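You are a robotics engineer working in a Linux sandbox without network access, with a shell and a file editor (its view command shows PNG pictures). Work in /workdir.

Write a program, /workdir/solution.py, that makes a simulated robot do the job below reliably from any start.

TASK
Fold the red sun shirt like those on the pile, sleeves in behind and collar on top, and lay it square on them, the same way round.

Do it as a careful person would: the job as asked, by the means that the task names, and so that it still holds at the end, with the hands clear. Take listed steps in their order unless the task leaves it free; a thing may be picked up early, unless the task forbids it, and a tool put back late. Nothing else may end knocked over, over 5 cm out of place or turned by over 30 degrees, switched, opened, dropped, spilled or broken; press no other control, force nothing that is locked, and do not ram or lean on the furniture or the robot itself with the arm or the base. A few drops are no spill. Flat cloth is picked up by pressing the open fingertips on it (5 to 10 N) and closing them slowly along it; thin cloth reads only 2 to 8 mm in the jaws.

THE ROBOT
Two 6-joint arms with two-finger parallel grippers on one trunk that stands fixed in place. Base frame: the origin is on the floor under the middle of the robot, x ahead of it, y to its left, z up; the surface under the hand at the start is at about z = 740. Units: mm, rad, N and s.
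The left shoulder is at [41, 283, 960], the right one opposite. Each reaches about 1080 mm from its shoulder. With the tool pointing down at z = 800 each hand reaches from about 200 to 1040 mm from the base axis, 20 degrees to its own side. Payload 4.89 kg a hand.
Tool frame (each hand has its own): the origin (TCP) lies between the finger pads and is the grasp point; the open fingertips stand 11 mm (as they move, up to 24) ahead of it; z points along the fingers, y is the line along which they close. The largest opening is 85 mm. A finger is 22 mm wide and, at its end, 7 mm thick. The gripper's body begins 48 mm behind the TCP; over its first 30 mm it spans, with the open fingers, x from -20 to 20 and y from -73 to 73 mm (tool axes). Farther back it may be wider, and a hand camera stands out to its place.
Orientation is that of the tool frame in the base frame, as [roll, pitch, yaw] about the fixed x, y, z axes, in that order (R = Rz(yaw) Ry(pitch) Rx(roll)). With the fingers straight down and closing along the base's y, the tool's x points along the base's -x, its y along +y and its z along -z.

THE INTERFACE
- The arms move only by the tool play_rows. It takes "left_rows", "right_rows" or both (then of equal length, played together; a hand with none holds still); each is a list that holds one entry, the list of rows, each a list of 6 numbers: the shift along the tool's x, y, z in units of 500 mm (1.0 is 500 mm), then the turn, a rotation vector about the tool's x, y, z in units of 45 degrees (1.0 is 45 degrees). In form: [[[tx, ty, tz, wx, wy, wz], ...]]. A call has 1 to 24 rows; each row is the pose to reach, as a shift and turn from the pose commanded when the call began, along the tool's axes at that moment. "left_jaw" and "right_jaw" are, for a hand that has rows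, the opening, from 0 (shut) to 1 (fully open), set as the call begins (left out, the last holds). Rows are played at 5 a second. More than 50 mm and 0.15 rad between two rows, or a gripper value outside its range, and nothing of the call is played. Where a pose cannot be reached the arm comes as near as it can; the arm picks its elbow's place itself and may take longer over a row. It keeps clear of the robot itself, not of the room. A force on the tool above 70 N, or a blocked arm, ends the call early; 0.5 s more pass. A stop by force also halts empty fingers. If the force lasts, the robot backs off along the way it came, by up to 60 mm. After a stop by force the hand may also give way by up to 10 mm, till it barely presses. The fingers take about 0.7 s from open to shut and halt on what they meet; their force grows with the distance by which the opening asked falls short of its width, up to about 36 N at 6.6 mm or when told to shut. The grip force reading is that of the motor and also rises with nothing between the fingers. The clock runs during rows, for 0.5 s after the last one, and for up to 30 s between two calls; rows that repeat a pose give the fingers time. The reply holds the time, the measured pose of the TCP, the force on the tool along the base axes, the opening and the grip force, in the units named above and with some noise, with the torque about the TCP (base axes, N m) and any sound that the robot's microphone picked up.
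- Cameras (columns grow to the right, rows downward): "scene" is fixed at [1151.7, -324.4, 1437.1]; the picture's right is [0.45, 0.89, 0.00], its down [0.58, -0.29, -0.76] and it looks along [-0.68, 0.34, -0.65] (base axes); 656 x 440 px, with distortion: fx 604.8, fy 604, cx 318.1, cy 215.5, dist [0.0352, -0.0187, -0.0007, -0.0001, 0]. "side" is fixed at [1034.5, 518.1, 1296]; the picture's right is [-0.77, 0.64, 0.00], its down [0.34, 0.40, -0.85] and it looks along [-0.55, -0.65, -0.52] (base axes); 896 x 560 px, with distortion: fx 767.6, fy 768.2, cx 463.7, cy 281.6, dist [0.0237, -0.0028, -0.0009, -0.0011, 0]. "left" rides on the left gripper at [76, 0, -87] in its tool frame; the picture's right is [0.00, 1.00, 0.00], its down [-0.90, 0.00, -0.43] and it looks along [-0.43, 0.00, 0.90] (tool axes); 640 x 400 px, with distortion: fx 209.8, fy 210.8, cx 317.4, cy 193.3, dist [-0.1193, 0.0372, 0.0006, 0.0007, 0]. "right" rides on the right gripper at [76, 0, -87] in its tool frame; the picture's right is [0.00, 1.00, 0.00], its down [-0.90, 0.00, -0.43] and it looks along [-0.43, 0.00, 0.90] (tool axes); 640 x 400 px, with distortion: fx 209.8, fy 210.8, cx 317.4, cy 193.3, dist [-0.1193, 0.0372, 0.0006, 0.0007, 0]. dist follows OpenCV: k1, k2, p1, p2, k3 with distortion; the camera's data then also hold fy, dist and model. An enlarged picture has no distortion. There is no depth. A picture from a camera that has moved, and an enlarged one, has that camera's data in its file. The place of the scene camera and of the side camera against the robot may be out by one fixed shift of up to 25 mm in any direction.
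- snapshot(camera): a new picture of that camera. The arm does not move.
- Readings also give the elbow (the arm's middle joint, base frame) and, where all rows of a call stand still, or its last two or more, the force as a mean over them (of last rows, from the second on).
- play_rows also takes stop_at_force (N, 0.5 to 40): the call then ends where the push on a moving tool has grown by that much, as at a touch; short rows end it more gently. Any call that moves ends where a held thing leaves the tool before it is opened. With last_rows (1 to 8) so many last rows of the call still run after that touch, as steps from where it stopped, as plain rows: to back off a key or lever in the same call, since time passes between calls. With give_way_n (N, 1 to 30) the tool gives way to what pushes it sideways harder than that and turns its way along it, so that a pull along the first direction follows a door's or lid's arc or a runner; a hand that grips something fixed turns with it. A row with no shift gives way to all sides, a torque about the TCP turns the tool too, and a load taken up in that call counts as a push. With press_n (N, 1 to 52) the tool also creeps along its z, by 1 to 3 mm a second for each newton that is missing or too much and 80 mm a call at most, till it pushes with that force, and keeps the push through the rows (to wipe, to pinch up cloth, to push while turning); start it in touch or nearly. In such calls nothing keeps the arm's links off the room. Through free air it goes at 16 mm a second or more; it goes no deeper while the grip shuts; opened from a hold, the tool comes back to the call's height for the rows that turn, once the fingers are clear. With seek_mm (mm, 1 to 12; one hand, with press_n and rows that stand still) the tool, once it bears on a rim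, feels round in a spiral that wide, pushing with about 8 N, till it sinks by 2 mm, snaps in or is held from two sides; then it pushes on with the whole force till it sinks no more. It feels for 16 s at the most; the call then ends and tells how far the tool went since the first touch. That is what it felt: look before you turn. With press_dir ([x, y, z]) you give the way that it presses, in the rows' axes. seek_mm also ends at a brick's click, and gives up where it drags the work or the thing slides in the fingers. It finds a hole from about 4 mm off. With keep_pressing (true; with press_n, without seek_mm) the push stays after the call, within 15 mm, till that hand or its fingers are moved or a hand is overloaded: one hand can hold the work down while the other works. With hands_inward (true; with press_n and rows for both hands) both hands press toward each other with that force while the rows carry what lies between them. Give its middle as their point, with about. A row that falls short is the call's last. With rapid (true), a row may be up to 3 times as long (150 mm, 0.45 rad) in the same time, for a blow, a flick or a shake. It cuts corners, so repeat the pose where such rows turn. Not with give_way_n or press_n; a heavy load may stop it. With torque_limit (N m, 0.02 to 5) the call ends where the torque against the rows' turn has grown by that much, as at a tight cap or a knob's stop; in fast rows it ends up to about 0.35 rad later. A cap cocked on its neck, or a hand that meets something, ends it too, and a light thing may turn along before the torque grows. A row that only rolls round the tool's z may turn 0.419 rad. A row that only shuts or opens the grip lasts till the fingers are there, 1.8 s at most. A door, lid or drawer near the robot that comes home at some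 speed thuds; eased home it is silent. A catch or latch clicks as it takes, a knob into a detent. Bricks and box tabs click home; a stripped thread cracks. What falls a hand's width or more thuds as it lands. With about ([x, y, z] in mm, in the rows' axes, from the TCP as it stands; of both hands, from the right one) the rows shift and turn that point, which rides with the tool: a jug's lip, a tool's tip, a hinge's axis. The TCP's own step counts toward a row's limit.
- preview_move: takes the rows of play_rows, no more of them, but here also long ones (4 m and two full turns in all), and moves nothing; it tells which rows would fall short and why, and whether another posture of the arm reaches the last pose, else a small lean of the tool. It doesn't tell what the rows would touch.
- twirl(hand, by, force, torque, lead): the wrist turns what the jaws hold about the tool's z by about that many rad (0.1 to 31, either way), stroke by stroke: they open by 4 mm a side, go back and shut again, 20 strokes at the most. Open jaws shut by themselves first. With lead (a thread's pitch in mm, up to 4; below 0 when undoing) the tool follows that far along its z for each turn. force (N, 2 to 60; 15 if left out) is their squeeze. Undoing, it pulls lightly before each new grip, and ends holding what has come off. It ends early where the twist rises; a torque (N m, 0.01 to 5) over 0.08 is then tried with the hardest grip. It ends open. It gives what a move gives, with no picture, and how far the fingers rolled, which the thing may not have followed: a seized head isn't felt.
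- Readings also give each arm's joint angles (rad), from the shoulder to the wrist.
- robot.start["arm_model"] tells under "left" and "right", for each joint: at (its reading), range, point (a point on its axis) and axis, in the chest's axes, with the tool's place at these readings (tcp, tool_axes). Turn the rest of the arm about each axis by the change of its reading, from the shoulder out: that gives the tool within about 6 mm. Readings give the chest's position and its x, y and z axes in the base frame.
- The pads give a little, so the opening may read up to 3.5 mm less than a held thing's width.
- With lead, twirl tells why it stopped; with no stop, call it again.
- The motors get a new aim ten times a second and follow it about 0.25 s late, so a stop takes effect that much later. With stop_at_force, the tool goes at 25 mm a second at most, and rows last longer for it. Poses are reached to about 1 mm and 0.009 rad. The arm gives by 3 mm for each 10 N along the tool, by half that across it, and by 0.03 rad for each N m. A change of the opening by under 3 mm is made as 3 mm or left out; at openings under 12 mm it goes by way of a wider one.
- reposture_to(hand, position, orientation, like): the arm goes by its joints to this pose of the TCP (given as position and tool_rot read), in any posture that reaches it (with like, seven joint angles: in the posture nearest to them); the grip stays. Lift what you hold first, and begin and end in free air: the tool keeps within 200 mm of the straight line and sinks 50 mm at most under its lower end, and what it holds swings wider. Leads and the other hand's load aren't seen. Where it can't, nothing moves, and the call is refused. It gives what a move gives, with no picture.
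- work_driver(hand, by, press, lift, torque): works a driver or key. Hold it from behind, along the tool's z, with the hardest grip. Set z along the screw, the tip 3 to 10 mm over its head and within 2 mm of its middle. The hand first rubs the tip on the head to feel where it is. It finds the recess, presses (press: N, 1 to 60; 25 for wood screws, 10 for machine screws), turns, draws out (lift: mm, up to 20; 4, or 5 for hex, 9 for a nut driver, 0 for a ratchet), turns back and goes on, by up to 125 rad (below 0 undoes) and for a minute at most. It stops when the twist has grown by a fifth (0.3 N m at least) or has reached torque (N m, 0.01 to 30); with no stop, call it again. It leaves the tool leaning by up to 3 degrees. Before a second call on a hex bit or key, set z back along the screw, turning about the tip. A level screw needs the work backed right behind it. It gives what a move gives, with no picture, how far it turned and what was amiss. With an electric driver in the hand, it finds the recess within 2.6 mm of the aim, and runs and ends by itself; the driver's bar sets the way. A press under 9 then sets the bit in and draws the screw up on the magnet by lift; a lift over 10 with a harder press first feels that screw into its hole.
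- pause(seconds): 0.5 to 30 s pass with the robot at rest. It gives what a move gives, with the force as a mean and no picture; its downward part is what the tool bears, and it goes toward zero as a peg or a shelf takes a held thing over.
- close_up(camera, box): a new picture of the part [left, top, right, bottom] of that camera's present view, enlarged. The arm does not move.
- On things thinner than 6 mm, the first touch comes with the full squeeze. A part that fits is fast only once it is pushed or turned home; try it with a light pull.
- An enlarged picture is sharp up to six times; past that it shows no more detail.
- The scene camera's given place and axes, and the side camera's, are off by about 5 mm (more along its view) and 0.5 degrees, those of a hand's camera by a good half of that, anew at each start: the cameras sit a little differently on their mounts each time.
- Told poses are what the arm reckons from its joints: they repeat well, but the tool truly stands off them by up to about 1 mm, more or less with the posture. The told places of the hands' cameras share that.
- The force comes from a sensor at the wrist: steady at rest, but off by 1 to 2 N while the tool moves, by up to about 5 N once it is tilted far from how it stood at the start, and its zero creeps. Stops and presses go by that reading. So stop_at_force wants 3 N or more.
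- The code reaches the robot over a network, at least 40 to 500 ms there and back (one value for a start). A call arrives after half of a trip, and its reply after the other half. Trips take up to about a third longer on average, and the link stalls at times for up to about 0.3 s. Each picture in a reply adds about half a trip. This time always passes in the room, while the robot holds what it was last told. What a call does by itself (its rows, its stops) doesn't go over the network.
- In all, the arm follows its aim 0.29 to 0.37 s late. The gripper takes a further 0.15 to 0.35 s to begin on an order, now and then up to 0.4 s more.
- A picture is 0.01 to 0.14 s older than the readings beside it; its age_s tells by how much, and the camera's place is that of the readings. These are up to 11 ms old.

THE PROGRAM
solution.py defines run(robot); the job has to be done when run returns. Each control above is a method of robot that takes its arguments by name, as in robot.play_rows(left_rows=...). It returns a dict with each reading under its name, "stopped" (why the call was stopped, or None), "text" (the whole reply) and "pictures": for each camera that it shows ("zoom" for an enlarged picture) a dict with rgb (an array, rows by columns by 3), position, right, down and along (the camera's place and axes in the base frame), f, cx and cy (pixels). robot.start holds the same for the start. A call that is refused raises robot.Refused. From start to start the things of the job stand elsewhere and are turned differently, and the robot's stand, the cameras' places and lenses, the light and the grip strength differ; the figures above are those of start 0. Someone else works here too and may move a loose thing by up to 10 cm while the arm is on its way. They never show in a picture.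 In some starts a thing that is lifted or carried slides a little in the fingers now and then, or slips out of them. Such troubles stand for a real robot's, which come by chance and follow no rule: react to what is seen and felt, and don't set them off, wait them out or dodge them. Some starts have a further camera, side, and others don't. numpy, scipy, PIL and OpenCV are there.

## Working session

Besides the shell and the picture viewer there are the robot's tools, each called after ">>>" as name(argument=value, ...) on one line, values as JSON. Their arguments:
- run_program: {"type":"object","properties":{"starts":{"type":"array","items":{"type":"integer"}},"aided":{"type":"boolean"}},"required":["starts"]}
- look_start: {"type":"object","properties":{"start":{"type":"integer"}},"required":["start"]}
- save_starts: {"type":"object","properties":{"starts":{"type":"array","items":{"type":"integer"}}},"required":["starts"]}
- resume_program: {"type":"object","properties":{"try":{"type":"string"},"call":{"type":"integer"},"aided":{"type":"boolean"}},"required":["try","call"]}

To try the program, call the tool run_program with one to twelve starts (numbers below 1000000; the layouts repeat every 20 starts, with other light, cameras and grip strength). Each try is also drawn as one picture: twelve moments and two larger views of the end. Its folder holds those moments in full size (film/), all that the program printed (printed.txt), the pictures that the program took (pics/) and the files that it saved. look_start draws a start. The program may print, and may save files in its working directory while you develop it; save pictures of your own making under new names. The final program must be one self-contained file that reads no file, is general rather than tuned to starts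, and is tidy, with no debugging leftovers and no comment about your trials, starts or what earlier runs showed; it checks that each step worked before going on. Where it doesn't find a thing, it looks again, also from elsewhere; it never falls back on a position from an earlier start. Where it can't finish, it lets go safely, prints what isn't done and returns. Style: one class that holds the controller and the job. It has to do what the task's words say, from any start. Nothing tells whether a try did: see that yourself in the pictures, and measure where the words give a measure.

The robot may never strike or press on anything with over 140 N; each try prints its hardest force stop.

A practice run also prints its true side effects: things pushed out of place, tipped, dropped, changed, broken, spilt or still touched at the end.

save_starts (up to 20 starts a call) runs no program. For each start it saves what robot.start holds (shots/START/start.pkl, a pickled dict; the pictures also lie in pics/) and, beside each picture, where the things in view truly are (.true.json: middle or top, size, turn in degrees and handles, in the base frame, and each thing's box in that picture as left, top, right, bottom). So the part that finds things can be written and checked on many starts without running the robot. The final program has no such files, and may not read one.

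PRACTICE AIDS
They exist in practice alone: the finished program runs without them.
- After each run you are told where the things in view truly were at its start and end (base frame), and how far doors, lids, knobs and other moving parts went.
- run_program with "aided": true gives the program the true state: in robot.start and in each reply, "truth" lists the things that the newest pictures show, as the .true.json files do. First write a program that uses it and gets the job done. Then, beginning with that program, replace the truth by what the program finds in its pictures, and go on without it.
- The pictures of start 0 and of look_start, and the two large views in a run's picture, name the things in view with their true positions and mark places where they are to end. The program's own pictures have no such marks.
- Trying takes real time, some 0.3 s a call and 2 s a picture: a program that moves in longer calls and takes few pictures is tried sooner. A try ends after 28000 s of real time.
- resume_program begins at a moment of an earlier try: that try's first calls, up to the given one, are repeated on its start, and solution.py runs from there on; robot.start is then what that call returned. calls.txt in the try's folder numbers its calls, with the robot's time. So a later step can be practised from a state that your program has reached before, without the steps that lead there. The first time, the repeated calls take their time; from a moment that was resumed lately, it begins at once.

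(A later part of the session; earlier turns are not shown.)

View /workdir/dev/m.png

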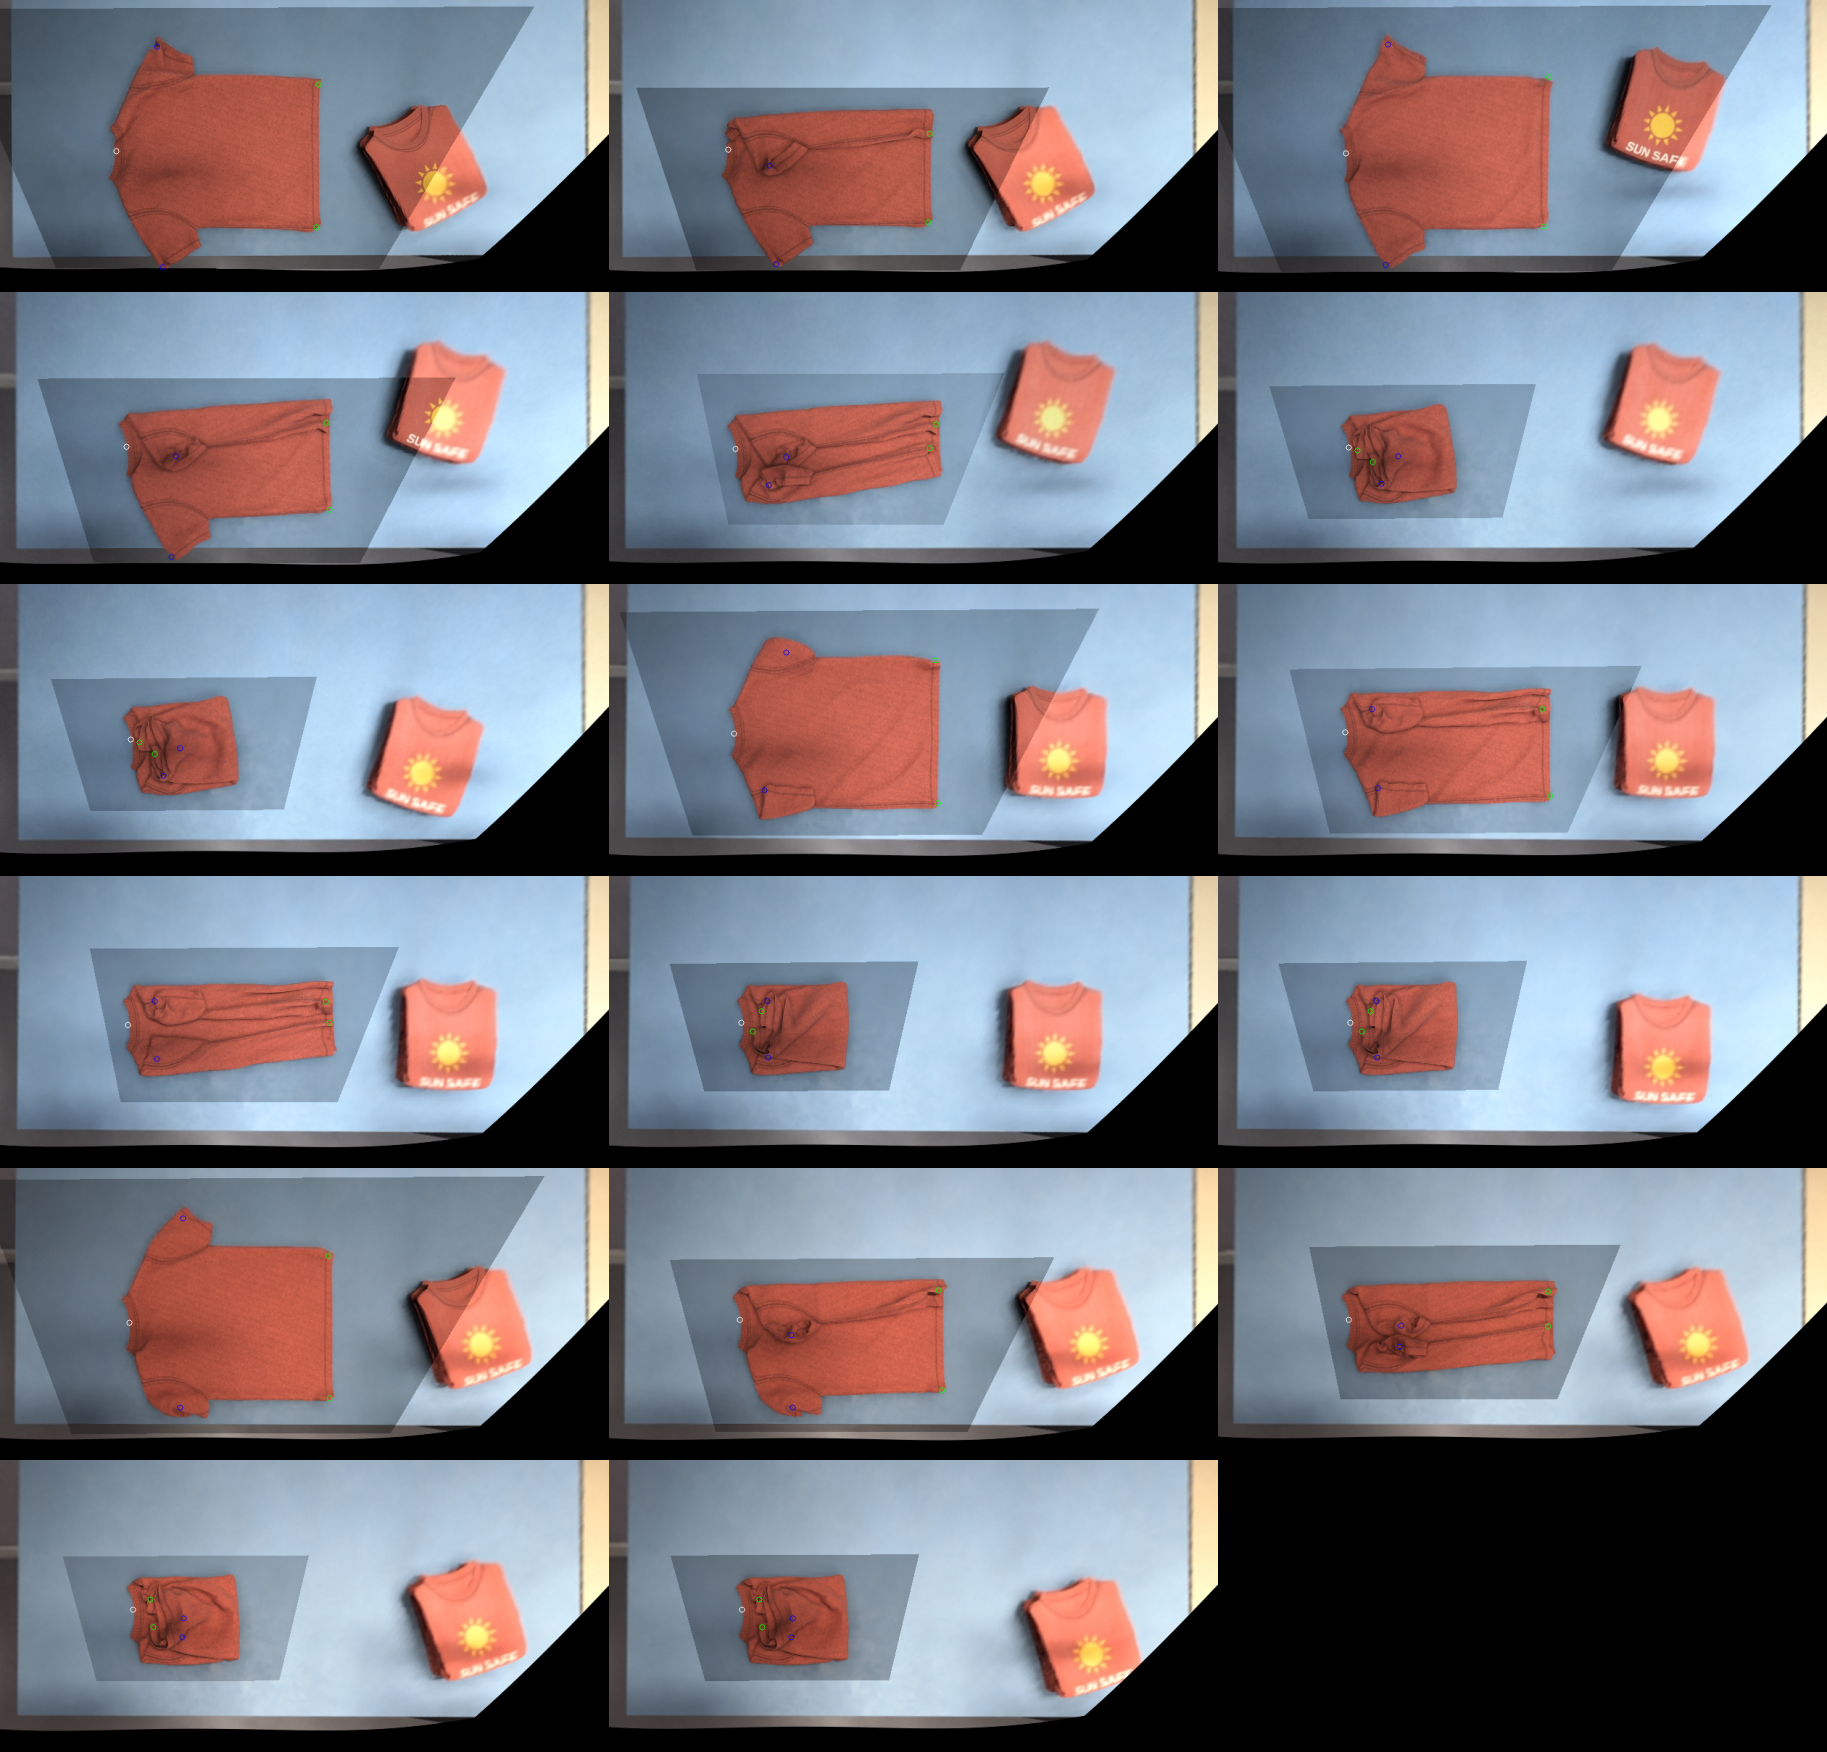

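```bash
cd /workdir; wc -l src/*.py
```

```text
   146 src/a_head.py
   268 src/b_vision.py
   728 src/c_job.py
  1142 src/core.py
   141 src/z_dev.py
  2425 total
```

```bash
cd /workdir; cat src/a_head.py
```

```text
"""Folds the sun shirt like those on the pile and lays it square on them.

The shirt is opened by its sleeves and then drawn out by its hem, so that it lies flat with its back
up. Its sides are folded in and its hem is folded up to the collar. The packet is lifted by that fold,
turned over and draped onto the pile. After every step a hand's camera tells what came of it.

Lengths are in mm and angles in degrees. On the shirt, u runs from the back of the neck away from the
hem and v runs to the left of that.
"""
from collections import namedtuple

import cv2
import numpy as np
from scipy import ndimage
from scipy.spatial.transform import Rotation

HANDS = ('left', 'right')
TABLE_Z = 740.0
FINGERTIP = 23.0
FULL_OPENING = 85.0

Frame = namedtuple('Frame', 'origin angle')
Sight = namedtuple('Sight', 'view mask points depth seams sun letters')
Sleeve = namedtuple('Sleeve', 'score spot other')
Pile = namedtuple('Pile', 'sun fold height half_width length corners')


class Trouble(Exception):
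    """A step did not go as planned."""


# ----- geometry -----

DOWN = np.diag([-1.0, 1.0, -1.0])


def unit(vector):
    vector = np.asarray(vector, float)
    return vector / np.maximum(np.linalg.norm(vector, axis=-1, keepdims=True), 1e-9)


def distance(a, b):
    return np.linalg.norm(np.subtract(a, b), axis=-1)


def towards(degrees):
    return np.stack([np.cos(np.radians(degrees)), np.sin(np.radians(degrees))], -1)


def bearing(vector):
    return float(np.degrees(np.arctan2(vector[1], vector[0])))


def wrap(degrees, period=360.0):
    return (degrees + period / 2) % period - period / 2


def at(xy, height):
    """The point that stands so high over the table."""
    return np.array([xy[0], xy[1], TABLE_Z + height])


def place(frame, uv):
    """Points given in a frame, as points of the table."""
    return frame.origin + np.asarray(uv, float) @ towards([frame.angle, frame.angle + 90])


def local(frame, xy):
    """Points of the table, as points in a frame."""
    return (xy - frame.origin) @ towards([frame.angle, frame.angle + 90]).T


def attitude(yaw, lean=(0, 0)):
    """Tool axes: fingers down, turned by yaw, then leaning along the level vector(s) lean."""
    lean = np.radians(np.asarray(lean, float))
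    axis = np.stack([lean[..., 1], -lean[..., 0], np.zeros_like(lean[..., 0])], -1)
    return Rotation.from_rotvec(axis).as_matrix() @ Rotation.from_euler('z', yaw, degrees=True).as_matrix() @ DOWN


def yaw_and_lean(axes):
    """The inverse of attitude."""
    lean = unit(axes[:2, 2]) * np.degrees(np.arccos(np.clip(-axes[2, 2], -1, 1)))
    upright = attitude(0, lean) @ DOWN
    return bearing(-(upright.T @ axes)[:2, 0]), lean


# ----- the arms' reach and clearance -----

EASY, FORBIDDEN = 350.0, 20000.0
RADII = np.array([58, 58, 58, 48, 48, 48, 52, 50, 50, 50, 50, 46, 46, 40, 30, 30, 18, 26], float)
LEANS = np.array([(ahead, aside) for ahead in range(-20, 91, 5) for aside in range(-80, 81, 5)
                  if np.hypot(ahead, aside) < 45 or np.hypot(ahead, aside) <= 90 and ahead % 10 == aside % 10 == 0])


def arm_geometry(model, chest):
    """The place of an arm's base and the lengths of its links."""
    point, axis = np.array(model['point']) + chest, np.array(model['axis'])
    across = axis[1]
    upper, fore = (np.linalg.norm(np.cross(point[b] - point[a], across)) for a, b in ((1, 3), (3, 4)))
    return dict(base=np.array([*point[0, :2], point[1, 2]]), upper=upper, fore=fore,
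                shoulder=(point[1] - point[0]) @ across, offset=(point[5] - point[0]) @ across,
                wrist=abs((point[6] - point[5]) @ axis[5]), hand=abs((model['tcp'] + chest - point[5]) @ axis[6]))


def penalty(excess):
    return FORBIDDEN * np.minimum(excess, 1) + 500 * excess


def posture(arm, tip, axes):
    """For fingertips at tip with each of the tool axes given: the arm's strain, and the arm as a chain of balls."""
    x, y, z = axes[..., 0], axes[..., 1], axes[..., 2]
    tcp = tip - FINGERTIP * z
    centre = tcp - arm['hand'] * z
    out = centre - arm['base']
    pan = np.arctan2(out[:, 1], out[:, 0]) - np.arcsin(arm['offset'] / np.hypot(out[:, 0], out[:, 1]).clip(200))
    ahead = np.stack([np.cos(pan), np.sin(pan), 0 * pan], -1)
    across = np.stack([-np.sin(pan), np.cos(pan), 0 * pan], -1)
    link = unit(np.cross(z, across))
    knuckle = centre - arm['wrist'] * link
    wrist = knuckle - arm['offset'] * across
    far, high = ((wrist - arm['base']) * ahead).sum(-1), wrist[:, 2] - arm['base'][2]
    span = np.hypot(far, high)
    rise = np.arctan2(high, far) + np.arccos(
        np.clip((span ** 2 + arm['upper'] ** 2 - arm['fore'] ** 2) / (2 * span * arm['upper']), -1, 1))
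    elbow = arm['base'] + arm['upper'] * (np.cos(rise)[:, None] * ahead + np.sin(rise)[:, None] * [0, 0, 1])
    inner = elbow + arm['shoulder'] * across
    balls = np.stack([inner - 0.25 * (elbow - arm['base']), inner,
                      *(elbow + share * (wrist - elbow) for share in np.linspace(0, 1, 5)),
                      (wrist + knuckle) / 2, knuckle, *(centre + along * z for along in (0, -25, 60, 120)),
                      tcp - 70 * z, tcp - 50 * z + 45 * y, tcp - 50 * z - 45 * y, tcp, tcp + 76 * x - 87 * z], 1)
    slack = arm['upper'] + arm['fore'] - span
    roll = np.degrees(np.arccos(np.clip(-(x * link).sum(-1), -1, 1)))
    over_table = balls[:, :, 2] - RADII - TABLE_Z
    excess = (np.maximum(0, 8 - slack) + np.maximum(0, roll - 165)
              + np.maximum(0, 55 - over_table[:, :11].min(1))
              + np.maximum(0, 4 - over_table[:, [11, 12, 13, 14, 15, 17]].min(1))
              + 100 * np.maximum(0, np.abs((z * across).sum(-1)) - 0.85))
    return np.maximum(0, 30 - slack) ** 2 + penalty(excess), balls


def crowding(balls, others):
    """The strain of each chain of balls for coming near the other arm's."""
    gap = (distance(balls[:, :, None], others[None, None]) - RADII[:, None] - RADII).min((1, 2))
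    return np.maximum(0, 55 - gap) ** 2 + penalty(np.maximum(0, 22 - gap))
```

```bash
cd /workdir; cat src/b_vision.py
```

```text
# ----- pictures, redrawn as plans of the table -----

CELL = 1.5
GRID = np.stack(np.meshgrid(np.arange(560, 1300, CELL), np.arange(-660, 660, CELL), indexing='ij'), -1)
TURNS = 12


def project(picture, points):
    """The pixels at which a picture shows points of the base frame."""
    offset = np.asarray(points, float) - picture['position']
    depth = np.maximum(offset @ picture['along'], 1e-3)
    x, y = offset @ picture['right'] / depth, offset @ picture['down'] / depth
    k1, k2, p1, p2, k3 = picture.get('dist', np.zeros(5))
    r2 = x * x + y * y
    gain = 1 + r2 * (k1 + r2 * (k2 + r2 * k3))
    u = x * gain + 2 * p1 * x * y + p2 * (r2 + 2 * x * x)
    v = y * gain + 2 * p2 * x * y + p1 * (r2 + 2 * y * y)
    return np.stack([picture['f'] * u + picture['cx'], picture.get('fy', picture['f']) * v + picture['cy']], -1)


def plan_view(picture, height):
    """The picture redrawn on the grid, for things that lie so high over the table."""
    points = np.concatenate([GRID, np.full(GRID.shape[:2] + (1,), TABLE_Z + height)], -1)
    pixels = project(picture, points).astype(np.float32)
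    return cv2.remap(picture['rgb'], pixels[..., 0], pixels[..., 1], cv2.INTER_LINEAR).astype(np.float32)


def seen_at(picture, xy, height, plan_height):
    """Where points so high over the table appear in the picture's plan view for another height."""
    eye = np.asarray(picture['position'], float) - at((0, 0), 0)
    return eye[:2] + (xy - eye[:2]) * (eye[2] - plan_height) / (eye[2] - height)


def cells(points):
    return np.clip(np.rint((points - GRID[0, 0]) / CELL).astype(int), 0, np.array(GRID.shape[:2]) - 1)


def lookup(image, points):
    """The image's values at points of the table."""
    index = cells(points)
    return image[..., index[..., 0], index[..., 1]]


def morph(mask, how, radius):
    disc = cv2.getStructuringElement(cv2.MORPH_ELLIPSE, (2 * int(radius / CELL) + 1,) * 2)
    return cv2.morphologyEx(mask.astype(np.uint8), how, disc) > 0


def hull_mask(points):
    mask = np.zeros(GRID.shape[:2], np.uint8)
    return cv2.fillConvexPoly(mask, cv2.convexHull(cells(points)[:, ::-1].astype(np.int32)), 1) > 0


def blobs(mask, least):
    """The parts of a mask that cover at least so many square mm, largest first."""
    labels, _ = ndimage.label(mask)
    sizes = np.bincount(labels.ravel())[1:] * CELL ** 2
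    return [labels == k + 1 for k in np.argsort(-sizes) if sizes[k] >= least]


def colours(view):
    """Masks of the red cloth and of its yellow print."""
    r, g, b = view[..., 0], view[..., 1], view[..., 2]
    red = (r - g > 0.14 * r + 4) & (r - b > 0.16 * r + 4) & (g - b < 0.7 * (r - g))
    yellow = (g - b > 0.1 * g + 6) & (g - b >= 0.7 * (r - g)) & (r > 0.9 * g) & morph(red, cv2.MORPH_CLOSE, 40)
    return red, yellow


def cloth_mask(view):
    red, yellow = colours(view)
    return morph(ndimage.binary_fill_holes(morph(red | yellow, cv2.MORPH_CLOSE, 4)), cv2.MORPH_OPEN, 2)


def table_edges(view):
    """The x of the table's near edge and the y of its left edge, by the step in colour there; or None."""
    x, y = GRID[:, 0, 0], GRID[0, :, 1]
    bare = np.where((morph(view.sum(2) > 0, cv2.MORPH_ERODE, 6) & ~cloth_mask(view))[..., None], view, np.nan)
    edges = []
    for places, band in ((x[x < 760], bare[x < 760][:, np.abs(y - 250) < 150]),
                         (y[y > 400], bare[np.abs(x - 850) < 150][:, y > 400].swapaxes(0, 1))):
        steps = np.median(np.nan_to_num(distance(band[8:], band[:-8])), 1)
        if steps.max() < 40:
            return None
        edges.append(np.median(places[4:-4][steps > 0.8 * steps.max()]))
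    return edges


def find_suns(view):
    """The middles of the printed suns that show whole, or nearly so."""
    discs = blobs(morph(colours(view)[1], cv2.MORPH_OPEN, 6), 900)
    return [GRID[disc].mean(0) for disc in discs if disc.sum() * CELL ** 2 < 4500]


def lettering(view, face):
    """The points of the pale lettering within a mask of cloth."""
    blue = view[..., 2]
    return GRID[face & (blue > 1.5 * np.median(blue[face]) + 10)] if face.any() else GRID[face]


def find_print(view, near, within):
    """The frame of a shirt's print: the sun's middle, and the way to the collar by the lettering; or None."""
    suns = [sun for sun in find_suns(view) if distance(sun, near) < within]
    if not suns:
        return None
    sun = min(suns, key=lambda middle: distance(middle, near))
    letters = lettering(view, morph(cloth_mask(view), cv2.MORPH_ERODE, 3) & (np.abs(distance(GRID, sun) - 72) < 28))
    if len(letters) * CELL ** 2 < 250:
        return None
    across = np.linalg.svd(letters - letters.mean(0), full_matrices=False)[2][1]
    return Frame(sun, bearing(across * np.sign(across @ (sun - letters.mean(0)))))


def depth_map(mask):
    """How far each cell lies inside the mask's outline; below zero outside."""
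    inside, outside = (cv2.distanceTransform(part.astype(np.uint8), cv2.DIST_L2, 5) for part in (mask, ~mask))
    return CELL * np.where(mask, inside - 0.5, 0.5 - outside)


def seam_maps(view, depth):
    """For each of TURNS directions, how plainly (0 to 1) a thin dark line runs that way at each cell."""
    inner = (depth > 3).astype(np.float32)
    light = np.log(view[..., 0] + view[..., 1] + 10)
    filled = cv2.GaussianBlur(light * inner, (0, 0), 2) / (cv2.GaussianBlur(inner, (0, 0), 2) + 1e-4)
    light = np.where(inner > 0, light, filled)
    offsets = np.stack(np.mgrid[-10:11, -10:11], -1) * CELL
    maps = []
    for angle in np.arange(TURNS) * 180 / TURNS:
        along, across = offsets @ towards(angle) / 6.0, offsets @ towards(angle + 90) / 1.6
        bell = np.exp(-(along ** 2 + across ** 2) / 2)
        kernel = bell * (across ** 2 - (bell * across ** 2).sum() / bell.sum()) / bell.sum()
        maps.append(np.clip((cv2.filter2D(light, -1, kernel) - 0.012) / 0.012, 0, 1) * (depth > 6))
    return np.array(maps, np.float32)


def make_sight(view, mask):
    depth = depth_map(mask)
    sun = (colours(view)[1] & (depth > 3)).sum() * CELL ** 2 > 200
    letters = len(lettering(view, depth > 10)) * CELL ** 2 > 200
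    return Sight(view, mask, GRID[mask], depth, seam_maps(view, depth), sun, letters)


# ----- the shirt's pattern, and finding its parts -----

def line(*corners):
    """Points about 8 mm apart along a chain of corners."""
    pieces = [np.linspace(a, b, max(2, int(distance(a, b) / 8)), endpoint=False) for a, b in zip(corners, corners[1:])]
    return np.concatenate(pieces + [[corners[-1]]])


COLLAR_U, SUN_U, HEM_U = 13.0, -143.0, -425.0
MIRROR = np.array([1, -1])
COLLAR = line((8, -58), (11, -50), (2, -28), (0, 0), (2, 28), (11, 50), (8, 58))
SHOULDER = line((3, 64), (-26, 124))
SIDE = line((-195, 157), (-380, 157))
FLAT = ((COLLAR, 7), (SHOULDER, 8), (SHOULDER * MIRROR, 8), (SIDE, 14), (SIDE * MIRROR, 14))


def corner(points, angle, depth=26.0):
    """A spot just inside the cloth where it reaches farthest in a direction."""
    tip = points[np.argmax(points @ towards(angle))]
    return points[distance(points, tip) < depth].mean(0)


def outline(mask):
    """The mask's outline as evenly spaced points, 3 mm apart."""
    contours = cv2.findContours(mask.astype(np.uint8), cv2.RETR_EXTERNAL, cv2.CHAIN_APPROX_NONE)[0]
    index = max(contours, key=len)[:, 0]
    ring = ndimage.gaussian_filter1d(GRID[index[:, 1], index[:, 0]], 1.5, axis=0, mode='wrap')
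    run = np.cumsum(distance(ring, np.roll(ring, 1, 0)))
    return np.stack([np.interp(np.arange(run[0], run[-1], 3.0), run, ring[:, k]) for k in (0, 1)], -1)


def set_down(points, origins, firsts, seconds):
    """Points of a pattern, set down at each origin with that origin's two axes."""
    return origins[:, None] + points[:, :1] * firsts[:, None] + points[:, 1:] * seconds[:, None]


def on_edge(sight, points, slack):
    """The share of each line of points that lies on the cloth's outline."""
    return np.exp(-(lookup(sight.depth, points) / slack) ** 2).mean(-1)


def on_seam(sight, points, slack):
    """The share of each line of points that has a seam running along it."""
    ahead = unit(np.gradient(points, axis=-2))
    turn = np.rint(np.arctan2(ahead[..., 1], ahead[..., 0]) / np.pi * TURNS).astype(int) % TURNS
    index = cells(points + np.arange(-slack, slack + 0.1, CELL)[:, None, None, None] * ahead[..., ::-1] * MIRROR)
    return sight.seams[turn, index[..., 0], index[..., 1]].max(0).mean(-1)


def find_sleeves(sight):
    """The likeliest sleeves that lie out over the table, best first.

    A sleeve is a square corner of the outline with a stitched cuff on one side and the armhole behind it.
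    Each is given by the upper end of its cuff, and with the place where the other would lie on a flat shirt."""
    ring = outline(sight.mask)
    tips = np.concatenate([ring, ring])
    cuffs, tops = (np.concatenate([unit(np.roll(ring, way * steps, 0) - ring) for way in (1, -1)])
                   for steps in (22, -38))

    def edge(slack, *corners):
        return on_edge(sight, set_down(line(*corners), tips, cuffs, tops), slack)

    def seam(slack, *corners):
        return on_seam(sight, set_down(line(*corners), tips, cuffs, tops), slack)

    opening = np.degrees(np.arccos(np.clip((cuffs * tops).sum(1), -1, 1)))
    armhole = np.maximum(seam(12, (8, 131), (43, 121), (70, 99), (88, 72)),
                         0.8 * seam(12, (6, 126), (40, 98), (68, 68), (84, 42)))
    score = (np.exp(-((opening - 86) / 28) ** 4) * (lookup(sight.depth, tips + 40 * (cuffs + tops)) > 0)
             * edge(6, (0, 0), (90, 0)) * edge(9, (0, 0), (0, 133)) * seam(4.5, (10, 12), (75, 12))
             * (0.4 + 0.6 * edge(14, (96, 8), (100, 36))) * (0.2 + 0.8 * armhole)
             * (1 - 0.7 * seam(15, (12, 45), (55, 38))) * (1 - 0.7 * seam(6, (115, 12), (150, 12))))
    found = []
    for _ in range(2):
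        best = np.argmax(score)
        tip, cuff, top = tips[best], cuffs[best], tops[best]
        found.append(Sleeve(score[best], tip + 15 * cuff + 14 * top, tip + 290 * cuff + 385 * top))
        score = np.where(distance(tips, tips[best]) < 130, 0, score)
    return found


def find_hem(sight, facing):
    """How well a whole, straight hem faces about that way, and the way that it faces."""
    best = 0.0, facing
    for angle in facing + np.arange(-40, 41, 10):
        left, right = (sight.points[np.argmax(sight.points @ towards(angle + off))] for off in (45, -45))
        width = distance(left, right)
        if 255 < width < 345:
            frame = Frame(right, bearing(left - right))
            body = place(frame, line((25, 30), (25, 130), (width - 25, 130), (width - 25, 30)))
            score = (on_edge(sight, place(frame, line((0, 0), (width, 0))), 22)
                     * on_seam(sight, place(frame, line((25, 10), (width - 25, 10)))[None], 15)[0]
                     * (lookup(sight.depth, body) > 0).mean() ** 3)
            best = max(best, (score, frame.angle - 90))
    return best


def fit_outlines(sight, frame, outlines, reach, swing):
    """The frame nearby in which the outlines (points, slack) lie best on the cloth's, and how well each does."""
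    for shrink in (1.0, 0.2):
        steps = np.linspace(-shrink, shrink, 15)
        shifts = np.stack(np.meshgrid(steps * reach, steps * reach, steps * swing), -1).reshape(-1, 3)
        origins, angles = frame.origin + shifts[:, :2], frame.angle + shifts[:, 2]
        fits = np.array([on_edge(sight, set_down(points, origins, towards(angles), towards(angles + 90)), slack)
                         for points, slack in outlines])
        best = np.argmax(fits.sum(0))
        frame = Frame(origins[best], angles[best])
    return frame, fits[:, best]


def profile(sight, frame, side, levels):
    """How far the cloth reaches out to a side (1 or -1) of a frame, at each of some levels of u."""
    u, v = local(frame, sight.points).T
    return np.array([(side * v)[np.abs(u - level) < 2].max(initial=0) for level in levels])


def fit_flat(sight):
    """The frame of a shirt that lies flat with its collar to the robot's left, and how well (0 to 1) it lies."""
    top = sight.points[sight.points[:, 1] > sight.points[:, 1].max() - 50]
    frame, fits = fit_outlines(sight, Frame(np.array([top[:, 0].mean(), top[:, 1].max() - 20]), 90), FLAT, 45, 21)
    u, v = local(frame, sight.points).T
    hem = u[np.abs(v) < 100].min(initial=0)
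    creases = lookup(sight.seams, place(frame, np.stack(np.mgrid[-220:-45:3, -75:76:3], -1))).max(0).mean()
    sleeves = min(profile(sight, frame, side, range(-160, -50, 10)).max() for side in (1, -1))
    return frame, min(fits.min(), 1.4 - abs(hem - HEM_U) / 60, 1 - 5 * creases, (sleeves - 150) / 30)
```

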